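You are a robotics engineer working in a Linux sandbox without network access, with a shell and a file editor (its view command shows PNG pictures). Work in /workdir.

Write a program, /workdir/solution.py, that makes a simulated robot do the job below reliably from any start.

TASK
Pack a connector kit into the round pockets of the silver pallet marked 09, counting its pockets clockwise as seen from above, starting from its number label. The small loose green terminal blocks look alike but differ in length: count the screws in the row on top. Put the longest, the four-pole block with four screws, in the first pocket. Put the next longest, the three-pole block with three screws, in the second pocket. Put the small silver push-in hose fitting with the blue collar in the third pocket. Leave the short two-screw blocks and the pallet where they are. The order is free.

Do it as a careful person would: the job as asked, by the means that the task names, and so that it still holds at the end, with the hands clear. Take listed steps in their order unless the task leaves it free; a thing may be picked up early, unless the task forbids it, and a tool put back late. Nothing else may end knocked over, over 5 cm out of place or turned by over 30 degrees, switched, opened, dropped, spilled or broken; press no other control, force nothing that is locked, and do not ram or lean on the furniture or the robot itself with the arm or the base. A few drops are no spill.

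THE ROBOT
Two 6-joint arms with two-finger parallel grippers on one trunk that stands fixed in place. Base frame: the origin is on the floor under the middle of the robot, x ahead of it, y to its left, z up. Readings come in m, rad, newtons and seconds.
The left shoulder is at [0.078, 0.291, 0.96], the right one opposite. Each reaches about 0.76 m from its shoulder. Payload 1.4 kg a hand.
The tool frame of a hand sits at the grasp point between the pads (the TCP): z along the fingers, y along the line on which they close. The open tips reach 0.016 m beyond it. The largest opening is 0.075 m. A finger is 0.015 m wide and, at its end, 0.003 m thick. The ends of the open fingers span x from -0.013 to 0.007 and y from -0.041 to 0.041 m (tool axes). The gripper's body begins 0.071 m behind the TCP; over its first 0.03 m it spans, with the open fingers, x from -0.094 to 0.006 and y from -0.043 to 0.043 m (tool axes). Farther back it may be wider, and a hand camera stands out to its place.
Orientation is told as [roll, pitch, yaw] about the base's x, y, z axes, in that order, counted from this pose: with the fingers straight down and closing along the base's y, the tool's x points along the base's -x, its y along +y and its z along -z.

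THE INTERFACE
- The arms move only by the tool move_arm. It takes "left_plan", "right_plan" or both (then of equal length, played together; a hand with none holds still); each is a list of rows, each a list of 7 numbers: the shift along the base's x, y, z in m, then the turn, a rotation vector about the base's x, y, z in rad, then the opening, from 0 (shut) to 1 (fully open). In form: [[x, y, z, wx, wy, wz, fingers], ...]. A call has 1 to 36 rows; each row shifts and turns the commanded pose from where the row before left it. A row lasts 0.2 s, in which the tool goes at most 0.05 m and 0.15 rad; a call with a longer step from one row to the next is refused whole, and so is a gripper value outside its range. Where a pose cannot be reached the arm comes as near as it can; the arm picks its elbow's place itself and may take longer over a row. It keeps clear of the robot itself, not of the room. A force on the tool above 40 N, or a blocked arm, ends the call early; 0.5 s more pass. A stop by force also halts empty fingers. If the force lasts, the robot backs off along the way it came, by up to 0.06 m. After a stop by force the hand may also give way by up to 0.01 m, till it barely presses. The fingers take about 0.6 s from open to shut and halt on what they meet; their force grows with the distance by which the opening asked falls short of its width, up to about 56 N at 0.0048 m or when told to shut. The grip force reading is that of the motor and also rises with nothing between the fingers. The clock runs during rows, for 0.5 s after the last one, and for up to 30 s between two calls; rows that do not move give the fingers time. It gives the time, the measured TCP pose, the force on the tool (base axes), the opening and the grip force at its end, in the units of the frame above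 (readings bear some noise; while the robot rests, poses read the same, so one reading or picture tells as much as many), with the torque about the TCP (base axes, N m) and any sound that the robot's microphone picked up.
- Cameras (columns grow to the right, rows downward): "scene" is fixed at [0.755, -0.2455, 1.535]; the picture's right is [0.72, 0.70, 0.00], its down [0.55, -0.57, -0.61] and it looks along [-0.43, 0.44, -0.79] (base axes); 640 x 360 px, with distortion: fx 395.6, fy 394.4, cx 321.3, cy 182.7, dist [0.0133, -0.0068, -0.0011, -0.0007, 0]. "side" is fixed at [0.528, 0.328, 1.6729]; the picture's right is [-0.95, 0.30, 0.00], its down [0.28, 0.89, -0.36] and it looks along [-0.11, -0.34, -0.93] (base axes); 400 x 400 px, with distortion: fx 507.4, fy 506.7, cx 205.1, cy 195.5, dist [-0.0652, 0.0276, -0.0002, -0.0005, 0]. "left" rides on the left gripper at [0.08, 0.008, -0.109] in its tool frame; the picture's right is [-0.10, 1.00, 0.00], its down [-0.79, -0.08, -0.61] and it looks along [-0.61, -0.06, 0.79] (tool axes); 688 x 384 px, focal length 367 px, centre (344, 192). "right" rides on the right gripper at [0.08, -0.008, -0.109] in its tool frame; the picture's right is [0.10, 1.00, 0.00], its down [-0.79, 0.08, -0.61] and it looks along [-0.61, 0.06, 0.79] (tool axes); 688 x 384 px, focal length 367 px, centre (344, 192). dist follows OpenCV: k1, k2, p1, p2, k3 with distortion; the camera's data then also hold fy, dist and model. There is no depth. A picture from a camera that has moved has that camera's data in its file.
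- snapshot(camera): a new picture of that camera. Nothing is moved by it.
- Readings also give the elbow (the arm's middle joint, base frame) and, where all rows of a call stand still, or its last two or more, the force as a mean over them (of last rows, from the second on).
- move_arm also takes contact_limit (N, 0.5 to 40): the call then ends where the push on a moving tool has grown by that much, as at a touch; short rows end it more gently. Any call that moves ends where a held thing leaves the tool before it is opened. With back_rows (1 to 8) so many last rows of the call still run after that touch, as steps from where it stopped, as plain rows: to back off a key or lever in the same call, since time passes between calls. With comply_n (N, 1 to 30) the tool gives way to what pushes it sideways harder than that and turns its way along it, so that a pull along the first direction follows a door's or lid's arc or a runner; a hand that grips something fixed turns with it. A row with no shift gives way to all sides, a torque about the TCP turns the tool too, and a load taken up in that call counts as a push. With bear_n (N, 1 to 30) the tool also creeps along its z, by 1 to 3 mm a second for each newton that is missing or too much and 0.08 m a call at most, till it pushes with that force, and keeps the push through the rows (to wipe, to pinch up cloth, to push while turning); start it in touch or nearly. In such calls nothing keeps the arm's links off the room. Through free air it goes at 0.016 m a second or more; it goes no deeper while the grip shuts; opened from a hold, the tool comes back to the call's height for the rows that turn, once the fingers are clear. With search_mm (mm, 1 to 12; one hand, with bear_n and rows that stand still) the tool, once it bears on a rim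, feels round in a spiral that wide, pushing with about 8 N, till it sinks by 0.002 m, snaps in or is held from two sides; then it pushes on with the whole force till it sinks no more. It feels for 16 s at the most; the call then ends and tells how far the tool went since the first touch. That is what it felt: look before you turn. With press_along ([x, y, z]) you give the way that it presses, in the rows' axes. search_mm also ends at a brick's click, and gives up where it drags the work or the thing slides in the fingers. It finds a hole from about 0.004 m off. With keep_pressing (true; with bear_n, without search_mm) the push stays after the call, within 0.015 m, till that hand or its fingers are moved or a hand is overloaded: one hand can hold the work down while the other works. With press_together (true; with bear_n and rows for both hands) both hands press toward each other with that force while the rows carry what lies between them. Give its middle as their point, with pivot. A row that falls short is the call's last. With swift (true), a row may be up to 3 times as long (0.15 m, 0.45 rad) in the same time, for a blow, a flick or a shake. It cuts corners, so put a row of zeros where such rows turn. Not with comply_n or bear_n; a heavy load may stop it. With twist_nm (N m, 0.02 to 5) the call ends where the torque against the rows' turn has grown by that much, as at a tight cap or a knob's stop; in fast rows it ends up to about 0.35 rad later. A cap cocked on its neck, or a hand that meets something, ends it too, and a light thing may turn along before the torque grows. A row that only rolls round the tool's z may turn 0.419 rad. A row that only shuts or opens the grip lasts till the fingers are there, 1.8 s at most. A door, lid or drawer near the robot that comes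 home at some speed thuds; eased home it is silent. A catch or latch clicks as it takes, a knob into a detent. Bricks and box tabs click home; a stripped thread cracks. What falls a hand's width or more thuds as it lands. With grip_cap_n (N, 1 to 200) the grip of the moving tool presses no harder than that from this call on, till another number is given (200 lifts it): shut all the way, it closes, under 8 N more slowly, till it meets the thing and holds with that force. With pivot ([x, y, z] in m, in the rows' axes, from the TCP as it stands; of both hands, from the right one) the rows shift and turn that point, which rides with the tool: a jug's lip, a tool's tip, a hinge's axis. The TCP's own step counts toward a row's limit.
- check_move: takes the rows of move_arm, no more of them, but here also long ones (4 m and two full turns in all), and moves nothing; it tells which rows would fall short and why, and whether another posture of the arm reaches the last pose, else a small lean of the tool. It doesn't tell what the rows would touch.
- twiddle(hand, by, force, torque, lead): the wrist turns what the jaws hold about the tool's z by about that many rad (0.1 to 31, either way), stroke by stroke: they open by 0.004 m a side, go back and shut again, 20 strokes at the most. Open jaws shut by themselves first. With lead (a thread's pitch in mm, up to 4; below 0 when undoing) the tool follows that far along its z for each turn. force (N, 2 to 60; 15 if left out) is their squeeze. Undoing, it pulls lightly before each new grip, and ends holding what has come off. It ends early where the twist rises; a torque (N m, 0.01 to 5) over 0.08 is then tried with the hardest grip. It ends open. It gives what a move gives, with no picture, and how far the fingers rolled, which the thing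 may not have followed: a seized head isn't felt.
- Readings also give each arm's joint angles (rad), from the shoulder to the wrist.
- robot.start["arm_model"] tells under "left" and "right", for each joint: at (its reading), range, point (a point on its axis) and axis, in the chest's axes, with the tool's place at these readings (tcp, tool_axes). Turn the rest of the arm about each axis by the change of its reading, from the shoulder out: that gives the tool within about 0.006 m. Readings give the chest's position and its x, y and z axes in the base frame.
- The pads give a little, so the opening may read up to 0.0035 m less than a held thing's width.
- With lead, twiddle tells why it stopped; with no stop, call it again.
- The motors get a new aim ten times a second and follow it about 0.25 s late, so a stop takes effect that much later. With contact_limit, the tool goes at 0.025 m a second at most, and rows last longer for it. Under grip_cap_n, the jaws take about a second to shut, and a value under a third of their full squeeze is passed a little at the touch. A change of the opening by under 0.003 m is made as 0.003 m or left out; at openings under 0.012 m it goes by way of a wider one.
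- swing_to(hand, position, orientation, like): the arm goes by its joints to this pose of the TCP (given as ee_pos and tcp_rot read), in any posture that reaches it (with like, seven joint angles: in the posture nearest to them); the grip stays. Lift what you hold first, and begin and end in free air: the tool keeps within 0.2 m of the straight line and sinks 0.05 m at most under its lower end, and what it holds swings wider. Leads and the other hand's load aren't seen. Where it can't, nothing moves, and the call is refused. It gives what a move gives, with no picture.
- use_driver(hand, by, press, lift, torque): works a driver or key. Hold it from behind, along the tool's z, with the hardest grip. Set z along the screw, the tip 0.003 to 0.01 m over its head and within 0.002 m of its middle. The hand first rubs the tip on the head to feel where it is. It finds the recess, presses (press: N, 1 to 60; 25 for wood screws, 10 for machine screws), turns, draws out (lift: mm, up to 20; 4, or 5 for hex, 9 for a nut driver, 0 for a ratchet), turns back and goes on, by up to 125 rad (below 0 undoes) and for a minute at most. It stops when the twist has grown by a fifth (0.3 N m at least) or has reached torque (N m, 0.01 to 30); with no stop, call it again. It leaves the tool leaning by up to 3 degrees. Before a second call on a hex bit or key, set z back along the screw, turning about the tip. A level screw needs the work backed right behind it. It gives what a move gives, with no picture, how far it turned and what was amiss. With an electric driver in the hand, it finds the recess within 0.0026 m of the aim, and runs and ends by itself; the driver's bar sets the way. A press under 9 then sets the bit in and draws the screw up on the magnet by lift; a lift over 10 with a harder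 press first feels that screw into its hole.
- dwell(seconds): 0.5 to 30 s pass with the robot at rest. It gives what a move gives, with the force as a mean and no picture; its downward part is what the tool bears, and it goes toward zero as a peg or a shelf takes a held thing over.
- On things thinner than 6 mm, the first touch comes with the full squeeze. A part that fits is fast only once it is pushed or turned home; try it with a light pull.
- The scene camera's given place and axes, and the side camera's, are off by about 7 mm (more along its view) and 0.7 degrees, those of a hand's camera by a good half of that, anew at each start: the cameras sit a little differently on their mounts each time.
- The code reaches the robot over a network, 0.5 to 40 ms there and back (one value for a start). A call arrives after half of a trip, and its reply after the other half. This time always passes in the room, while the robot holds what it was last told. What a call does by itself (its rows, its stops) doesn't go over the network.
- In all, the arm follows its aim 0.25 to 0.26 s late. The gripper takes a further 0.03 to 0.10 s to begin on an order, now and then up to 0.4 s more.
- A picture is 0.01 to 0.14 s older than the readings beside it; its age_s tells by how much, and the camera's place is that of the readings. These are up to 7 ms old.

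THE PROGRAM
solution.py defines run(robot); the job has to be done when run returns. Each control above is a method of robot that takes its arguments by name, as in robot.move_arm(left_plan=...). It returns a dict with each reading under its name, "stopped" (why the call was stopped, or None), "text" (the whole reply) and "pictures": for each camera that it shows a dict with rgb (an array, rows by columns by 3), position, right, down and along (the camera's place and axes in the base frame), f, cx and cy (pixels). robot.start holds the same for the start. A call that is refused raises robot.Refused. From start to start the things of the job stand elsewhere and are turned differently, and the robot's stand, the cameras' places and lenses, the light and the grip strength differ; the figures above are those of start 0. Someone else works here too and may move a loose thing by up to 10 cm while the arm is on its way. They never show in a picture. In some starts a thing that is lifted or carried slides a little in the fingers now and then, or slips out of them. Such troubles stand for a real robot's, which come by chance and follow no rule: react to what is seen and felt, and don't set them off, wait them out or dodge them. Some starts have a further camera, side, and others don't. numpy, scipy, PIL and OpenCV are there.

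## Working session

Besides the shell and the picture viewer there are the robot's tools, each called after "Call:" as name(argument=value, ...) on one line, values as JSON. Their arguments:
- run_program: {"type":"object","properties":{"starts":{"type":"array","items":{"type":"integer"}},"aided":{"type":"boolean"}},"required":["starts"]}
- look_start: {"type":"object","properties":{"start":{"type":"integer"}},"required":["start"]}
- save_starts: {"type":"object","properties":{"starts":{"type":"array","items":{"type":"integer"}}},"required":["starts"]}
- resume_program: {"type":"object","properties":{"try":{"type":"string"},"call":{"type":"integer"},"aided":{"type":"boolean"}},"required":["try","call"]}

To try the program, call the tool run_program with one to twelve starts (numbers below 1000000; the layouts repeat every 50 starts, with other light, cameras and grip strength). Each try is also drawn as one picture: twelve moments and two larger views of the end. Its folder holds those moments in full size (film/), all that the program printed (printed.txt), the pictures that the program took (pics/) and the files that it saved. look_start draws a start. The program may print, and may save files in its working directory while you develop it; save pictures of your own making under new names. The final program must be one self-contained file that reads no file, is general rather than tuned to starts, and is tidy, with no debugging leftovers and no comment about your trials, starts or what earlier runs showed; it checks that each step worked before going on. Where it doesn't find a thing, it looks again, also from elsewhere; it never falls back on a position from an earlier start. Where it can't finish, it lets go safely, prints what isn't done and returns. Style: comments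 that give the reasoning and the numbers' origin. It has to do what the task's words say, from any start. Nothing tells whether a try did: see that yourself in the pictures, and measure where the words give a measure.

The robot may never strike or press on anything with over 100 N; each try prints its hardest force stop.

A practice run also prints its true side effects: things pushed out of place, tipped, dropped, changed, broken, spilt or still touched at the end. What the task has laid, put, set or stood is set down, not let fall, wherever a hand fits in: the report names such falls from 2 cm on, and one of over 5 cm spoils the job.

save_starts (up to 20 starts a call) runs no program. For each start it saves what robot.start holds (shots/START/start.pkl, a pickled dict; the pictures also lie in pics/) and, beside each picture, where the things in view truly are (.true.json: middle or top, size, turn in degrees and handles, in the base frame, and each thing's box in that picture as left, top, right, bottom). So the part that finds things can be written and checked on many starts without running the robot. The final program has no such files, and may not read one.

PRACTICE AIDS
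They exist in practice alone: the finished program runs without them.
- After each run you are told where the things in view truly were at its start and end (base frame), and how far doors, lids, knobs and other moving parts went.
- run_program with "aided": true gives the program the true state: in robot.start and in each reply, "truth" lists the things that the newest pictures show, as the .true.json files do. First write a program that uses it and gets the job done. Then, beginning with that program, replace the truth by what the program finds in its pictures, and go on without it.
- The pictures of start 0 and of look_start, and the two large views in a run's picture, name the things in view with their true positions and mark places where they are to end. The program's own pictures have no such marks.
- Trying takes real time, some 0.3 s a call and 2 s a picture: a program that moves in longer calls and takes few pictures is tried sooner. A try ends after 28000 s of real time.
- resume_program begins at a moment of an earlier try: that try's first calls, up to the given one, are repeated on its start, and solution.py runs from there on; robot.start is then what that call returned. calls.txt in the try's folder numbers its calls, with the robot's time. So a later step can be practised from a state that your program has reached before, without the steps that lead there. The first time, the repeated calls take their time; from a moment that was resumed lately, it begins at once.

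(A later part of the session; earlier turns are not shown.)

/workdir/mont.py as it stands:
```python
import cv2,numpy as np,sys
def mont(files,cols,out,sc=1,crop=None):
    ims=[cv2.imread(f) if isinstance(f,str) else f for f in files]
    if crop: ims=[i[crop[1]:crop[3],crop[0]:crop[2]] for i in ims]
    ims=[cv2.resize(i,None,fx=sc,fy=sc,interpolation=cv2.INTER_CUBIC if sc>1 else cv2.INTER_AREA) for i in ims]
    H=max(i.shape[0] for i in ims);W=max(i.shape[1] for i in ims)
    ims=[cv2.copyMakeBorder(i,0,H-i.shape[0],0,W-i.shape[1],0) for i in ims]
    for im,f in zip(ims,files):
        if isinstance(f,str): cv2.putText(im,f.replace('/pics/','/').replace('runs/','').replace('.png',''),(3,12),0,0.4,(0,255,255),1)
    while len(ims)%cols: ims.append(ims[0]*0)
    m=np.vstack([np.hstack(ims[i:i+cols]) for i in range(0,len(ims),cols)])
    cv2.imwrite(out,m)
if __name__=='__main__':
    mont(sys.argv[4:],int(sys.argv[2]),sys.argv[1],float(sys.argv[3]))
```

```bash
cd /workdir && cat src/e_arm.py src/f_world.py src/g_plan.py
```

```text
# --------------------------------------------------------------- moving an arm
# A pose is (x, y, z, yaw, pitch) of the true hand; see tool_axes().

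# Friction leaves each joint about this far behind its command, which is up to
# 12 mm at the fingers. So the command leads by as much, and the lead is learned.
JOINT_LAG = np.array([0.007, 0.012, 0.017, 0.013, 0.008, 0.006])
ROW_TIME, MAX_ROWS, MAX_SHIFT, MAX_TURN = 0.2, 36, 0.045, 0.135  # a tenth inside the interface's limits
FAST, CARRYING, SLOW = 0.16, 0.10, 0.03  # top speeds in m/s
GRIP_FORCE = 25  # N; ample for parts of a few grams, and the pads barely give


class Setback(Exception):
    """A step didn't work; the job goes on from a fresh look."""


def raised(pose, height):
    return pose + [0, 0, height, 0, 0]


class Arm:
    def __init__(self, robot, belief, hand):
        self.robot, self.belief, self.hand = robot, belief, hand
        self.reading = self.aim = self.joints_in(robot.start)
        self.play = 0.0
        self.gap = robot.start[f"{hand}_finger_gap"]
        self.opening = 1.0
        self.lags = np.array([-JOINT_LAG, JOINT_LAG])  # for turning back and forward
        self.sighted = False  # whether the camera's mount has been measured

    def joints_in(self, reply):
        axes = Rotation.from_euler("xyz", reply[f"{self.hand}_tcp_rot"]).as_matrix() @ DOWN
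        return inverse(self.hand, np.array(reply[f"{self.hand}_ee_pos"]), axes)

    @property
    def q(self):
        return self.reading - [self.play, 0, 0, 0, 0, 0]

    @property
    def offsets(self):
        return self.belief[self.hand][:6]

    @property
    def pose(self):
        point, axes = forward(self.hand, self.q + self.offsets)
        yaw = np.arctan2(-axes[0, 1], axes[1, 1])
        fingers = rot_z(-yaw) @ axes[:, 2]
        return np.r_[point, yaw, np.arctan2(fingers[0], -fingers[2])]

    def joints_for(self, pose):
        q = inverse(self.hand, pose[:3], tool_axes(*pose[3:]), JOINT_LOW[2] + self.offsets[2])
        return np.clip(q - self.offsets, JOINT_LOW, JOINT_HIGH)

    def reaches(self, pose):
        point, axes = forward(self.hand, self.joints_for(pose) + self.offsets)
        return np.linalg.norm(point - pose[:3]) < 1e-4 and np.allclose(axes, tool_axes(*pose[3:]), atol=1e-3)

    def send(self, aims, **options):
        """Commands these joint angles, one row after the other."""
        frames = [forward(self.hand, q) for q in (self.aim, *aims)]
        rows = []
        for (point, axes), (next_point, next_axes) in zip(frames, frames[1:]):
            step = np.r_[next_point - point, rotvec(next_axes @ axes.T)]
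            pieces = 1 + int(max(np.linalg.norm(step[:3]) / MAX_SHIFT, np.linalg.norm(step[3:]) / MAX_TURN))
            rows += [[*(step / pieces).tolist(), self.opening]] * pieces
        for first in range(0, len(rows), MAX_ROWS):
            reply = self.robot.move_arm(**{f"{self.hand}_plan": rows[first:first + MAX_ROWS]}, **options)
            travel = self.joints_in(reply) - self.reading
            self.reading = self.reading + travel
            self.play = np.clip(self.play + travel[0], -BASE_PLAY, BASE_PLAY)
            self.gap = reply[f"{self.hand}_finger_gap"]
            self.belief.drift(self.hand, travel)
            if reply["stopped"] or "out of reach" in reply["text"]:
                self.aim = self.reading  # the robot has dropped the rest of the command
                raise Setback(f"the {self.hand} arm was stopped: {reply['stopped'] or 'out of reach'}")
        self.aim = aims[-1]

    def follow(self, poses, speed):
        """Goes along straight pieces through these poses, easing in and out."""
        poses = np.array([self.pose, *poses])
        # A radian of turn takes as long as 0.25 m of way.
        marks = np.r_[0, np.cumsum(np.linalg.norm(np.diff(poses, axis=0) * [1, 1, 1, 0.25, 0.25], axis=1))]
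        time = np.linspace(0, 1, int(1.5 * marks[-1] / (speed * ROW_TIME)) + 3)[1:]
        way = (3 - 2 * time) * time**2 * marks[-1]
        aims, last, lag = [], self.q, self.aim - self.q
        for pose in np.array([np.interp(way, marks, column) for column in poses.T]).T:
            goal = self.joints_for(pose)
            # The lead swings over within some 3 mrad after a joint turns round.
            lag = np.clip(lag + 10 * (goal - last), *self.lags)
            aims.append(goal + lag)
            last = goal
        before = self.q
        self.send(aims + aims[-1:])
        # A joint that ended sliding shows its true lag; one that is still stuck has at least that much.
        sliding = (lag == self.lags) & (abs(last - before) > 0.003)
        bounds = np.array([-2.0, 0.3])[:, None] * JOINT_LAG, np.array([-0.3, 2.0])[:, None] * JOINT_LAG
        self.lags = np.where(sliding, np.clip(self.aim - self.q, *bounds), self.lags)

    def settle(self, pose, tolerance):
        """Corrects until the fingers are within tolerance of pose; gives what is left."""
        for _ in range(3):
            if np.linalg.norm(self.pose[:3] - pose[:3]) < tolerance:
                break
            self.follow([pose], SLOW)
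        return np.linalg.norm(self.pose[:3] - pose[:3])

    def set_gap(self, gap):
        """Moves only the fingers; the rows give them time, as they may begin 0.5 s late."""
        opening = min(gap / FULL_GAP, 1.0)
        if opening != self.opening:
            self.opening = opening
            self.send([self.aim] * 4, grip_cap_n=GRIP_FORCE)

    def snapshot(self):
        picture = self.robot.snapshot(camera=self.hand)["pictures"][self.hand]
        return View(self.hand, picture, self.play, self.gap)


# --------------------------------------------------- what is known of the bench

MAP_CELL = 0.005
CAMERA_RADIUS = 0.013  # of the hand camera's housing


def hand_points(gap):
    """Points that span the fingers and the gripper's body, in the tool frame, as specified."""
    edges = 1e-3 * np.array([[6.5, 1.5, 15.8], [-5, 1.5, 15.8], [6.5, 6, 0], [-18, 6, 0], [6.5, 12, -20],
                             [-15, 12, -20], [-36, 6, -20], [6.5, 20, -40], [-25, 20, -40], [-55, 6, -40]])
    body = [[x, y, -0.071] for x in np.linspace(-0.094, 0.006, 5) for y in np.linspace(-0.043, 0.043, 5)]
    return np.vstack([*both_fingers(edges, gap), body])


class World:
    def __init__(self, belief):
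        self.belief = belief
        self.parts = []
        self.bare = np.zeros([len(np.arange(*limits, MAP_CELL)) for limits in WORK_AREA.T[::-1]], bool)

    @property
    def pallet(self):
        return self.belief["pallet"]

    def pocket(self, name):
        return place_points(np.r_[POCKETS[KIT[name]], 0], self.pallet, POCKET_FLOOR)

    def is_packed(self, part):
        off_centre = np.linalg.norm(part.pose[:2] - self.pocket(part.shape.name)[:2])
        return part.floor == POCKET_FLOOR and off_centre + part.radius < POCKET_RADIUS + 0.001

    def best(self, name):
        """The likeliest part of that name: a packed one, else one that was seen well."""
        parts = [part for part in self.parts if part.shape.name == name]
        return min(parts, default=None, key=lambda part: (not self.is_packed(part), not part.whole, part.distance))

    def take_in(self, view):
        """Brings the list of parts up to date for all that this view shows; gives those it shows."""
        camera = self.belief.camera(view)
        clear = camera.clear_field()
        seen = [part for blob in find_blobs(camera) if (part := identify(camera, blob, self.pallet))]
        for old in list(self.parts):
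            new = min(seen, default=None, key=lambda part: np.linalg.norm(part.middle - old.middle))
            apart = np.inf if new is None else np.linalg.norm(new.middle - old.middle)
            if apart < 0.01 + 0.03 * max(old.distance, new.distance if new else 0):
                if old.is_sure and not new.is_sure:
                    seen.remove(new)
                else:
                    self.parts.remove(old)
            else:
                in_view = sample(clear, camera.project(old.middle + box([-0.012] * 3, [0.012] * 3))).min() > 0.5
                on_the_way = camera.hit(camera.project(old.middle), PALLET_TOP)
                behind_pallet = old.floor == BENCH_Z and floor_at(self.pallet, on_the_way) > BENCH_Z
                if in_view and not behind_pallet and np.linalg.norm(old.middle - camera.place) < old.distance + 0.15:
                    self.parts.remove(old)
        self.parts += seen
        self.map_bench(camera, [part for part in seen if part.shape.name in KIT and part.floor == BENCH_Z])
        return seen

    def map_bench(self, camera, parts):
        """Bare bench is what can be reached from round these parts without crossing an edge."""
        smooth = np.hypot(*edge_directions(camera.view.gray, 1.5)) < 0.45
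        smooth = cv2.erode(np.uint8(smooth * camera.clear_field()), None)
        labels = cv2.connectedComponents(smooth, connectivity=4)[1]
        for part in parts:
            pixels = camera.project(place_points(circle(0.03, 24), part.pose, BENCH_Z))
            around = map_coordinates(labels, pixels.T[::-1], order=0)
            if np.count_nonzero(around) >= 8:
                region = labels == np.bincount(around[around > 0]).argmax()
                self.bare |= top_view(camera, np.float32(region), BENCH_Z, MAP_CELL) > 0.5

    def free_spots(self, part):
        """Places for setting that part down: 35 mm inside the bare bench, and clear of all else."""
        room = cv2.distanceTransform(np.uint8(self.bare), cv2.DIST_L2, 5) * MAP_CELL
        spots = WORK_AREA[0] + 3 * MAP_CELL * np.argwhere(room[::3, ::3] >= 0.035)[:, ::-1]
        return spots[self.ground(spots, 0.045, part) == BENCH_Z]

    def ground(self, points, margin, without=None):
        """The height of what lies under each point, with all things widened by margin."""
        local = seen_from(self.pallet, points)
        on_pallet = ((local > PALLET_FOOT[0] - margin) & (local < PALLET_FOOT[1] + margin)).all(1)
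        height = np.where(on_pallet, PALLET_TOP, BENCH_Z)
        for part in self.parts:
            if part is not without:
                near = np.linalg.norm(points[:, :2] - part.pose[:2], axis=1) < part.radius + margin
                height[near] = np.maximum(height[near], part.floor + part.shape.size[2])
        return height

    def clearance(self, hand, pose, gap, margin, without=None, load=None):
        """How high the hand, its camera and what it holds are above the things under them."""
        axes = tool_axes(*pose[3:])
        camera = axes @ (MOUNT[hand][0] + self.belief[hand][6:9])
        points = [hand_points(gap) @ axes.T, camera + circle(CAMERA_RADIUS, 6) - UP * CAMERA_RADIUS]
        if load is not None:
            points.append(load @ rot_z(pose[3]).T)
        points = pose[:3] + np.vstack(points)
        return (points[:, 2] - self.ground(points, margin, without)).min()

    def route(self, arm, goal, height, load=None):
        """The straight way to goal, raised wherever it would pass lower than height over something."""
        start = arm.pose
        poses = np.linspace(start, goal, int(np.linalg.norm((goal - start) * [1, 1, 1, 0.2, 0.2]) / 0.008) + 2)
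        needed = np.array([pose[2] + height - self.clearance(arm.hand, pose, arm.gap, 0.015, load=load)
                           for pose in poses])
        # Ramps of 45 degrees lead up to each high stretch and down from it.
        apart = np.linalg.norm(poses[:, None, :2] - poses[None, :, :2], axis=2)
        poses[:, 2] = np.maximum(poses[:, 2], (needed - apart).max(1))
        return [*poses, goal]


# ------------------------------------------------------------ planning a move
# The hand keeps its pitch from picking to setting down, so the part stays level.
# Far places need a steep lean, which brings the camera down near the bench; a
# part that one arm can't take all the way is passed on over a free spot.

PAD_MIDDLE = np.array([0.0005, 0.0, 0.0095])  # tool frame: middle of the pads' stretch beside a part
TIP = np.array([0.0065, 0.0, 0.0158])  # tool frame: the fingers' lowest corner
TIP_HEIGHT = 0.0045  # over the floor at a grip, so that the fingers stay above a pocket's 4 mm rim
FINGER_ROOM = 0.009  # beside a part, to each side, while going down
HOVER = 0.028  # over a grip: the tips clear the 20 mm fitting
EASY_PITCH = np.radians(20)  # here the wedge-shaped fingers point straight down


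@dataclass
class Grip:
    """How a part sits in a hand."""
    hand: str
    pitch: float
    twist: float  # the hand's yaw less the part's
    width: float
    ahead: float  # of the TCP, the part's middle
    height: float  # of the TCP over the part's underside

    def pose(self, xy, floor, yaw):
        """The hand's pose that has the part at xy on that floor."""
        return np.r_[xy[:2] - self.ahead * np.array([np.cos(yaw), np.sin(yaw)]), floor + self.height, yaw, self.pitch]

    def pose_at(self, part):
        return self.pose(part.pose, part.floor, wrap(part.pose[2] + self.twist))

    def load(self, part):
        """The underside of the held part, from the TCP."""
        return circle(part.radius, 6) + [self.ahead, 0, -self.height]


@dataclass
class Move:
    cost: float
    grip: Grip
    spot: np.ndarray = None  # on the bench; None for the part's pocket


def grips(hand, part):
    """All ways to grip a part, with their costs, the easiest first."""
    toward = heading(hand, part.pose)
    depth, width = part.shape.size[:2]
    if part.is_round:
        ways = [(toward + swing - part.pose[2], width, 0.0) for swing in np.radians(np.arange(-45, 46, 15))]
    else:
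        # A part that is taken askew turns into line, or is held by two edges. Across the pins is the last resort.
        ways = [(quarter * np.pi / 2 + skew,
                 (depth, width)[quarter % 2 - 1] * np.cos(skew) + (width, depth)[quarter % 2 - 1] * abs(np.sin(skew)),
                 3.0 * (quarter % 2) + (skew / np.radians(12)) ** 2)
                for quarter in range(4) for skew in np.radians(np.arange(-20, 21, 5))]
    options = []
    for twist, span, cost in ways:
        swing = abs(wrap(part.pose[2] + twist - toward))
        if swing < np.radians(75):
            for pitch in np.radians(np.arange(8, 58, 2)):
                axes = tool_axes(0, pitch)
                grip = Grip(hand, pitch, twist, span, (axes @ PAD_MIDDLE)[0], TIP_HEIGHT - (axes @ TIP)[2])
                options.append((1 + cost + ((pitch - EASY_PITCH) / np.radians(15)) ** 2 + 0.2 * swing**2, grip))
    return sorted(options, key=lambda option: option[0])


class Planner:
    def __init__(self, world, arms):
        self.world, self.arms = world, arms

    def fits(self, grip, pose, part, gap):
        """Whether the arm reaches pose from above, with 4 mm in hand, and touches nothing there."""
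        arm, away = self.arms[grip.hand], heading(grip.hand, pose)
        beyond = pose + [0.004 * np.cos(away), 0.004 * np.sin(away), 0, 0, 0]
        return (arm.reaches(beyond) and arm.reaches(raised(pose, HOVER))
                and self.world.clearance(grip.hand, pose, gap, 0.005, without=part) > 0)

    def set_down_pose(self, grip, part, spot):
        """The pose that has the part on spot or in its pocket, or None."""
        if spot is None:
            xy, floor = self.world.pocket(part.shape.name), POCKET_FLOOR
            wish = heading(grip.hand, xy)
        else:
            xy, floor = spot, BENCH_Z
            wish = np.mean([heading(hand, xy) for hand in HANDS])  # so that it suits both arms
        for swing in sorted(np.radians(np.arange(-40, 41, 10)), key=abs):
            pose = grip.pose(xy, floor, wish + swing)
            if self.fits(grip, pose, part, grip.width + FINGER_ROOM):
                return pose
        return None

    def single(self, hand, part, spot):
        """The easiest move of that hand, or None."""
        hopeless = set()
        for cost, grip in grips(hand, part):
            if grip.pitch not in hopeless and self.fits(grip, grip.pose_at(part), part, grip.width + 2 * FINGER_ROOM):
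                if self.set_down_pose(grip, part, spot) is not None:
                    return Move(cost, grip, spot)
                hopeless.add(grip.pitch)
        return None

    def relay(self, hand, part):
        """The move to a free spot from which the other hand can finish, with the cost of both."""
        other, = set(HANDS) - {hand}

        def effort(spot):  # within 0.5 m of an arm's root, the reach costs nothing
            strain = sum(max(reach(hand, spot) - 0.5, 0) ** 2 for hand in HANDS)
            return 100 * strain + np.linalg.norm(spot - part.pose[:2])

        for spot in sorted(self.world.free_spots(part), key=effort)[:40:4]:
            first = self.single(hand, part, spot)
            if first is None:
                return None
            before = part.pose, part.floor
            yaw = self.set_down_pose(first.grip, part, spot)[3] - first.grip.twist
            part.pose, part.floor = np.r_[spot, yaw], BENCH_Z
            second = self.single(other, part, None)
            part.pose, part.floor = before
            if second:
                return Move(first.cost + second.cost, first.grip, spot)
        return None

    def best(self, part, hands):
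        moves = [move for hand in hands if (move := self.single(hand, part, None))]
        if all(move.cost > 2 for move in moves):  # a relay is two moves and costs at least 2
            moves += [move for hand in hands if (move := self.relay(hand, part))]
        return min(moves, default=None, key=lambda move: move.cost)
```

```bash
cd /workdir && cat src/h_job.py src/z_dev.py; cat replay.py; ls runs
```

```text
# --------------------------------------------------------------------- the job

SIGHT = np.array([-0.40, 0.0, 0.9165])  # tool frame: from the camera to what shows just beyond the fingertips
# Points to look at in a search, for the left arm; the right one has them mirrored.
SEARCH_POINTS = [(0.56, 0.14), (0.56, -0.02), (0.66, 0.10), (0.46, 0.08), (0.58, 0.30), (0.70, 0.24), (0.44, 0.28)]
MAX_STEPS = 24  # a kit takes at most six moves; the rest is for setbacks


class GiveUp(Exception):
    """The job can't be finished."""


class Job:
    def __init__(self, robot):
        self.belief = Belief()
        self.world = World(self.belief)
        self.arms = {hand: Arm(robot, self.belief, hand) for hand in HANDS}
        self.planner = Planner(self.world, self.arms)
        self.parked = set()
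        self.held = None  # (part, grip) while a hand holds something

    # ---- getting about

    def travel(self, arm, goal, height=0.025):
        if self.held:
            part, grip = self.held
            arm.follow(self.world.route(arm, goal, 0.012, grip.load(part)), CARRYING)
        else:
            arm.follow(self.world.route(arm, goal, height), FAST)

    def park(self, hand):
        """Takes a hand high and to its own side, out of the other arm's way."""
        if hand not in self.parked:
            self.travel(self.arms[hand], np.array([0.30, 0.47 * SIDE[hand], 1.0, 0.6 * SIDE[hand], 0.2]))
            self.parked.add(hand)

    def use(self, hand):
        """Only one arm is out at a time."""
        for other in set(HANDS) - {hand}:
            self.park(other)
        self.parked.discard(hand)
        return self.arms[hand]

    def look(self, hand, point, distance, swing=0.0):
        """A view of point, as steep as the arm's reach allows, and from farther off if need be."""
        arm = self.use(hand)
        yaw = heading(hand, point) + swing
        for away, pitch in itertools.product(distance * 1.1 ** np.arange(12), np.radians(np.arange(6, 43, 3))):
            pose = np.r_[point - tool_axes(yaw, pitch) @ (MOUNT[hand][0] + away * SIGHT), yaw, pitch]
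            if arm.reaches(pose) and self.world.clearance(hand, pose, FULL_GAP, 0.015) > 0.025:
                break
        self.travel(arm, pose)
        if not self.held:
            arm.set_gap(FULL_GAP)
        view = arm.snapshot()
        if not arm.sighted:
            arm.sighted = sight_fingers(self.belief, view)
        return view

    def search_views(self, hands, z, distance):
        for swing, (x, y), hand in itertools.product((0.0, 0.4), SEARCH_POINTS, hands):
            yield self.look(hand, np.array([x, y * SIDE[hand], z]), distance, swing * SIDE[hand])

    # ---- finding things

    def look_at_pallet(self, hand, distance, swing=0.0):
        return self.look(hand, np.r_[self.world.pallet[:2], PALLET_TOP], distance, swing)

    def adopt_pallet(self, view):
        """Takes the pallet from this view, if three rims and the label are plain to see."""
        trial = copy.deepcopy(self.belief)
        trial.restart("pallet", guess_pallet(trial.camera(view)))
        if sight_pallet(trial, view) < 80:
            return False
        evidence = label_evidence(trial.camera(view), trial["pallet"])
        if abs(evidence) < 0.25:
            return False
        trial.mean[trial.SLOTS["pallet"][2]] += np.pi * (evidence < 0)
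        self.belief.mean, self.belief.cov = trial.mean, trial.cov
        return True

    def find_pallet(self, hands):
        for view in self.search_views(hands, PALLET_TOP, 0.40):
            guess = np.r_[guess_pallet(self.belief.camera(view))[:2], PALLET_TOP]
            if any(self.adopt_pallet(self.look(view.hand, guess, 0.30, swing)) for swing in (0.0, 0.3)):
                return
        raise GiveUp("the pallet was not found")

    def check_pallet(self, hand, distance=0.27, swing=0.0):
        """A view in which the pallet is where the belief has it; it is sought anew if it was moved."""
        view = self.look_at_pallet(hand, distance, swing)
        if not sight_pallet(self.belief, view) and not self.adopt_pallet(view):
            self.find_pallet([hand] if self.held else HANDS)
            view = self.look_at_pallet(hand, distance, swing)
            sight_pallet(self.belief, view)
        return view

    def calibrate(self, hand):
        """Views of the pallet from several sides give the arm's errors to about a millimetre."""
        for distance, swing in ((0.34, 0.0), (0.27, 0.45), (0.27, -0.45), (0.22, 0.0)):
            view = self.look_at_pallet(hand, distance, swing)
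            if sight_pallet(self.belief, view):
                self.world.take_in(view)

    def find_part(self, name):
        """Looks over the bench, from one place after the other, until such a part shows."""
        for view in self.search_views(HANDS[::-1], BENCH_Z, 0.33):
            sight_pallet(self.belief, view)
            self.world.take_in(view)
            if self.world.best(name):
                return
        raise GiveUp(f"the {name} was not found")

    def examine(self, hand, part):
        """Confirms a part close up and measures it from two sides; gives it as seen now."""
        name = part.shape.name
        for count, swing in enumerate((0.35 * SIDE[hand], -0.35 * SIDE[hand])):
            view = self.look(hand, part.middle, 0.20, swing)
            sight_pallet(self.belief, view)
            if count and sight_part(self.belief, view, part):
                return part
            seen = [new for new in self.world.take_in(view) if new.shape.name == name and new.whole]
            if count or not seen:
                raise Setback(f"the {name} is not where it was")
            part = min(seen, key=lambda new: np.linalg.norm(new.middle - part.middle))
            self.belief.restart("part", part.pose)
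            sight_part(self.belief, view, part)

    # ---- handling parts

    def pick(self, part, grip):
        """Goes down in stages, each aimed by a fresh picture, and lifts the part."""
        arm, name = self.arms[grip.hand], part.shape.name
        arm.set_gap(grip.width + 2 * FINGER_ROOM)
        self.travel(arm, raised(grip.pose_at(part), HOVER), 0.010)
        for height in (0.012, 0.0, None):
            if not sight_part(self.belief, arm.snapshot(), part):
                raise Setback(f"the {name} is not where it was")
            if height is not None:
                arm.follow([raised(grip.pose_at(part), height)], SLOW)
        if arm.settle(grip.pose_at(part), 0.002) > 0.004:
            raise Setback(f"the hand did not get to the {name}")
        pose = arm.pose
        grip.ahead, grip.height = seen_from(pose[[0, 1, 3]], part.pose)[0], pose[2] - part.floor
        self.world.parts.remove(part)
        self.held = part, grip
        arm.set_gap(0.0)
        self.check_hold()
        arm.follow([raised(arm.pose, 0.014)], SLOW)
        self.check_hold()

    def check_hold(self):
        part, grip = self.held
        # The pads give by up to 3.5 mm, and a part taken askew narrows as it turns into line.
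        if not min(part.shape.size[:2]) - 0.005 < self.arms[grip.hand].gap < grip.width + 0.004:
            raise Setback(f"the {part.shape.name} is not in the fingers")

    def put(self, spot):
        """Carries the held part low to spot or to its pocket, and sets it down there."""
        part, grip = self.held
        arm = self.arms[grip.hand]
        pose = self.planner.set_down_pose(grip, part, spot)
        if pose is None:
            raise Setback(f"no way to set the {part.shape.name} down")
        self.travel(arm, raised(pose, 0.018))
        if spot is None:
            if not sight_pallet(self.belief, arm.snapshot()):
                self.check_pallet(grip.hand)
            pose = self.planner.set_down_pose(grip, part, spot)
            if pose is None:
                raise Setback(f"the pocket of the {part.shape.name} is out of reach")
            self.travel(arm, raised(pose, 0.018))
        self.check_hold()
        arm.follow([raised(pose, 0.008)], SLOW)
        # The arm is soft: 1.5 mm too low only makes sure that the part stands before it is let go.
        arm.follow([raised(pose, -0.0015)], SLOW)
        arm.settle(raised(pose, -0.001), 0.0025)
        self.release()

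    def release(self):
        """Opens a little, notes where the part should now be, and leaves upward."""
        part, grip = self.held
        arm = self.arms[grip.hand]
        self.held = None
        pose = arm.pose
        part.pose = np.r_[place_points(np.array([grip.ahead, 0, 0]), pose[[0, 1, 3]])[:2], pose[3] - grip.twist]
        part.floor, part.whole = floor_at(self.world.pallet, part.pose), False
        self.world.parts.append(part)
        arm.set_gap(grip.width + FINGER_ROOM)
        arm.follow([raised(pose, HOVER)], SLOW)

    def recover(self):
        """After a setback: sets down what is still held, and gets the hand up and clear."""
        if self.held:
            part, grip = self.held
            try:
                self.arms[grip.hand].send([self.arms[grip.hand].aim] * 2)
                self.check_hold()
                if np.linalg.norm(self.arms[grip.hand].pose[:3] - grip.pose_at(part)[:3]) > 0.006:
                    self.travel(self.arms[grip.hand], raised(grip.pose_at(part), 0.014))
                    self.arms[grip.hand].follow([grip.pose_at(part)], SLOW)
            except Setback:
                pass
            self.release()
        for hand in set(HANDS) - self.parked:
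            self.arms[hand].follow([raised(self.arms[hand].pose, HOVER)], SLOW)

    # ---- the whole

    def missing(self):
        """Parts not yet seen in their pockets. Far pockets come first: the camera would hang over the near ones."""
        names = [name for name in KIT if not ((part := self.world.best(name)) and self.world.is_packed(part))]
        return sorted(names, key=lambda name: -min(reach(hand, self.world.pocket(name)) for hand in HANDS))

    def step(self):
        """Takes one part to its pocket, or to where the other hand can take it."""
        for name in self.missing():
            if not self.world.best(name):
                self.find_part(name)
        for name in self.missing():
            part = self.world.best(name)
            move = part and self.planner.best(part, HANDS)
            if move:
                hand = move.grip.hand
                part = self.examine(hand, part)
                move = None if self.world.is_packed(part) else self.planner.best(part, [hand])
                if move:
                    self.pick(part, move.grip)
                    self.put(move.spot)
                    if move.spot is None:
                        self.world.take_in(self.check_pallet(hand))
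                return
        raise GiveUp("no arm has a clear way to what is left")

    def pack(self):
        self.find_pallet(HANDS)
        for hand in HANDS:
            self.calibrate(hand)
        for _ in range(MAX_STEPS):
            try:
                if not self.missing():
                    return
                self.step()
            except Setback as setback:
                print(f"Setback: {setback}.")
                self.recover()
        raise GiveUp("too many setbacks")


def run(robot):
    job = Job(robot)
    try:
        job.pack()
        print("The kit is packed.")
    except (GiveUp, Setback) as reason:
        print(f"Not done, as {reason}: {', '.join(job.missing())}.")
    for hand in HANDS:
        job.park(hand)


# ---- DEV
import pickle, time as _time, traceback
np.set_printoptions(precision=1, suppress=True, linewidth=170)
_LOG = []; _TXT = []; _S = {}; _CALLS = []
def _say(*a): _TXT.append(f"{_S.get('t',0):6.1f} " + ' '.join(str(x) for x in a))
def _wrap(owner, name, after):
    old = owner[name] if isinstance(owner, dict) else getattr(owner, name)
    def new(*a, **k):
        r = old(*a, **k); after(r, *a, **k); return r
    if isinstance(owner, dict): owner[name] = new
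    else: setattr(owner, name, new)
def _pp(p): return f"{p.shape.name[:3]}{'F'*p.shape.fallen}{'' if p.whole else '?'}({p.pose[0]*1e3:.0f},{p.pose[1]*1e3:.0f},{np.degrees(wrap(p.pose[2])):.0f}°,{p.floor*1e3-780:.0f},d{p.distance*100:.0f})"
def _fo(r, *a): _S['fo'] = f"{r[1]:.0f}/{r[2]} s={r[0].surprise if r[0] else -1:.1f}"
_wrap(globals(), 'fit_outline', _fo)
_wrap(globals(), 'sight_fingers', lambda r, b, v: _say(' fingers', r, _S['fo'], b[v.hand][6:]*1e3))
_wrap(globals(), 'sight_pallet', lambda r, b, v: _say(' pallet', bool(r), _S['fo'], b['pallet']*[1e3,1e3,57.3]) if not _S['fo'].startswith('0/0') else None)
_wrap(globals(), 'label_evidence', lambda r, *a: _say(f' label {r:.2f}'))
_wrap(Fit, 'solve', lambda r, f, *a: _S.update(fit=(f, r)))
def _rel(b, v, p):
    pt, ax = forward(v.hand, v.q + b[v.hand][:6]); yaw = np.arctan2(-ax[0,1], ax[1,1])
    return np.r_[seen_from(np.r_[pt[:2], yaw], b['part']), pt[2]-p.floor]*1e3
def _sp(r, b, v, p):
    f, e = _S['fit']; _say(' part', r, f"s={f.surprise:.1f} e={np.median(abs(e)):.2f} n={len(e)} bias={f.values[21]:.1f}", _pp(p), 'rel', _rel(b, v, p))
_wrap(globals(), 'sight_part', _sp)
_wrap(World, 'take_in', lambda r, w, v: _say(' seen', *map(_pp, r), '| kept', *[_pp(p) for p in w.parts if p not in r]))
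_wrap(Planner, 'best', lambda m, s, p, hs: _say('PLAN', _pp(p), hs, m and (m.grip.hand, f'cost {m.cost:.1f} pitch {np.degrees(m.grip.pitch):.0f} twist {np.degrees(wrap(m.grip.twist)):.0f}', m.spot if m.spot is None else m.spot*1e3)))
_wrap(Arm, 'follow', lambda r, a, ps, sp: _say(a.hand[0], 'to', ps[-1]*[1e3,1e3,1e3,57.3,57.3], 'err', (a.pose-ps[-1])*[1e3,1e3,1e3,57.3,57.3]))
_wrap(Arm, 'set_gap', lambda r, a, g: _say(a.hand[0], f'gap {g*1e3:.1f} -> {a.gap*1e3:.1f} z {a.pose[2]*1e3:.1f}') if g < .07 else None)
def _snap(v, a):
    _LOG.append(dict(n=_S['n'], hand=a.hand, play=a.play, gap=a.gap, mean=a.belief.mean.copy(), cov=a.belief.cov.copy(), truth=_S.get('truth')))
    _say(f"SNAP {_S['n']} {a.hand}", *[f"{t['name'][:4]}{np.array(t['centre'])*1e3}" for t in _S.get('truth') or [] if 'centre' in t and t['name'][:4] in ('four','thre','push')])
_wrap(Arm, 'snapshot', _snap)
class _Robot:
    def __init__(s, r): s.r = r; s.start = r.start; s.Refused = r.Refused; _S['n'] = 0
    def __getattr__(s, k):
        def f(**kw):
            _S['n'] += 1; r = getattr(s.r, k)(**kw); _S['t'] = r.get('t', _S.get('t', 0)); _S['truth'] = r.get('truth')
            _CALLS.append((k, kw, {a: b for a, b in r.items() if a not in ('pictures',)}))
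            if r.get('stopped') or 'out of reach' in r['text']: _say('STOP', r['stopped'], [l for l in r['text'].split('\n') if 'reach' in l or 'sound' in l])
            elif 'sound' in r['text']: _say('SOUND', [l for l in r['text'].split('\n') if 'sound' in l])
            return r
        return f
_run = run
def run(robot):
    t0 = _time.process_time()
    try: (globals().get('experiment') or _run)(_Robot(robot))
    except Exception: print(traceback.format_exc()[-900:])
    open('log.txt', 'w').write('\n'.join(_TXT) + '\n'); pickle.dump(_LOG, open('log.pkl', 'wb')); pickle.dump(_CALLS, open('calls.pkl', 'wb'))
    print(f"t={_S.get('t')} calls={_S['n']} pics={len(_LOG)} cpu={_time.process_time()-t0:.0f}")
import sys,pickle,time,json
from lib import *
import lib
from mont import mont
np.set_printoptions(precision=1,suppress=True,linewidth=170)
def truepallet(T):
    t=T['conveyor pallet'];y=np.radians(t['yaw']);return np.r_[np.array(t['centre'][:2])+rot_z(y)[:2,:2]@[-.002,.0073],y]
def pe(a,b): return np.r_[(a-b)[:2]*1e3,np.degrees(wrap(a[2]-b[2],np.pi))]
def spy():
    o=lib.fit_outline
    def f(*a):
        r=o(*a);spy.last=r;return r
    lib.fit_outline=f
spy()
def last():
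    f,h,n=spy.last;return f'{h:.0f}/{n} s={f.surprise if f else -1:.1f}'
003_start0
004_start22
004_start9
005_start9
006_start0
006_start14
006_start21
006_start3
007_start0
008_start0
009_start4
009_start7
```

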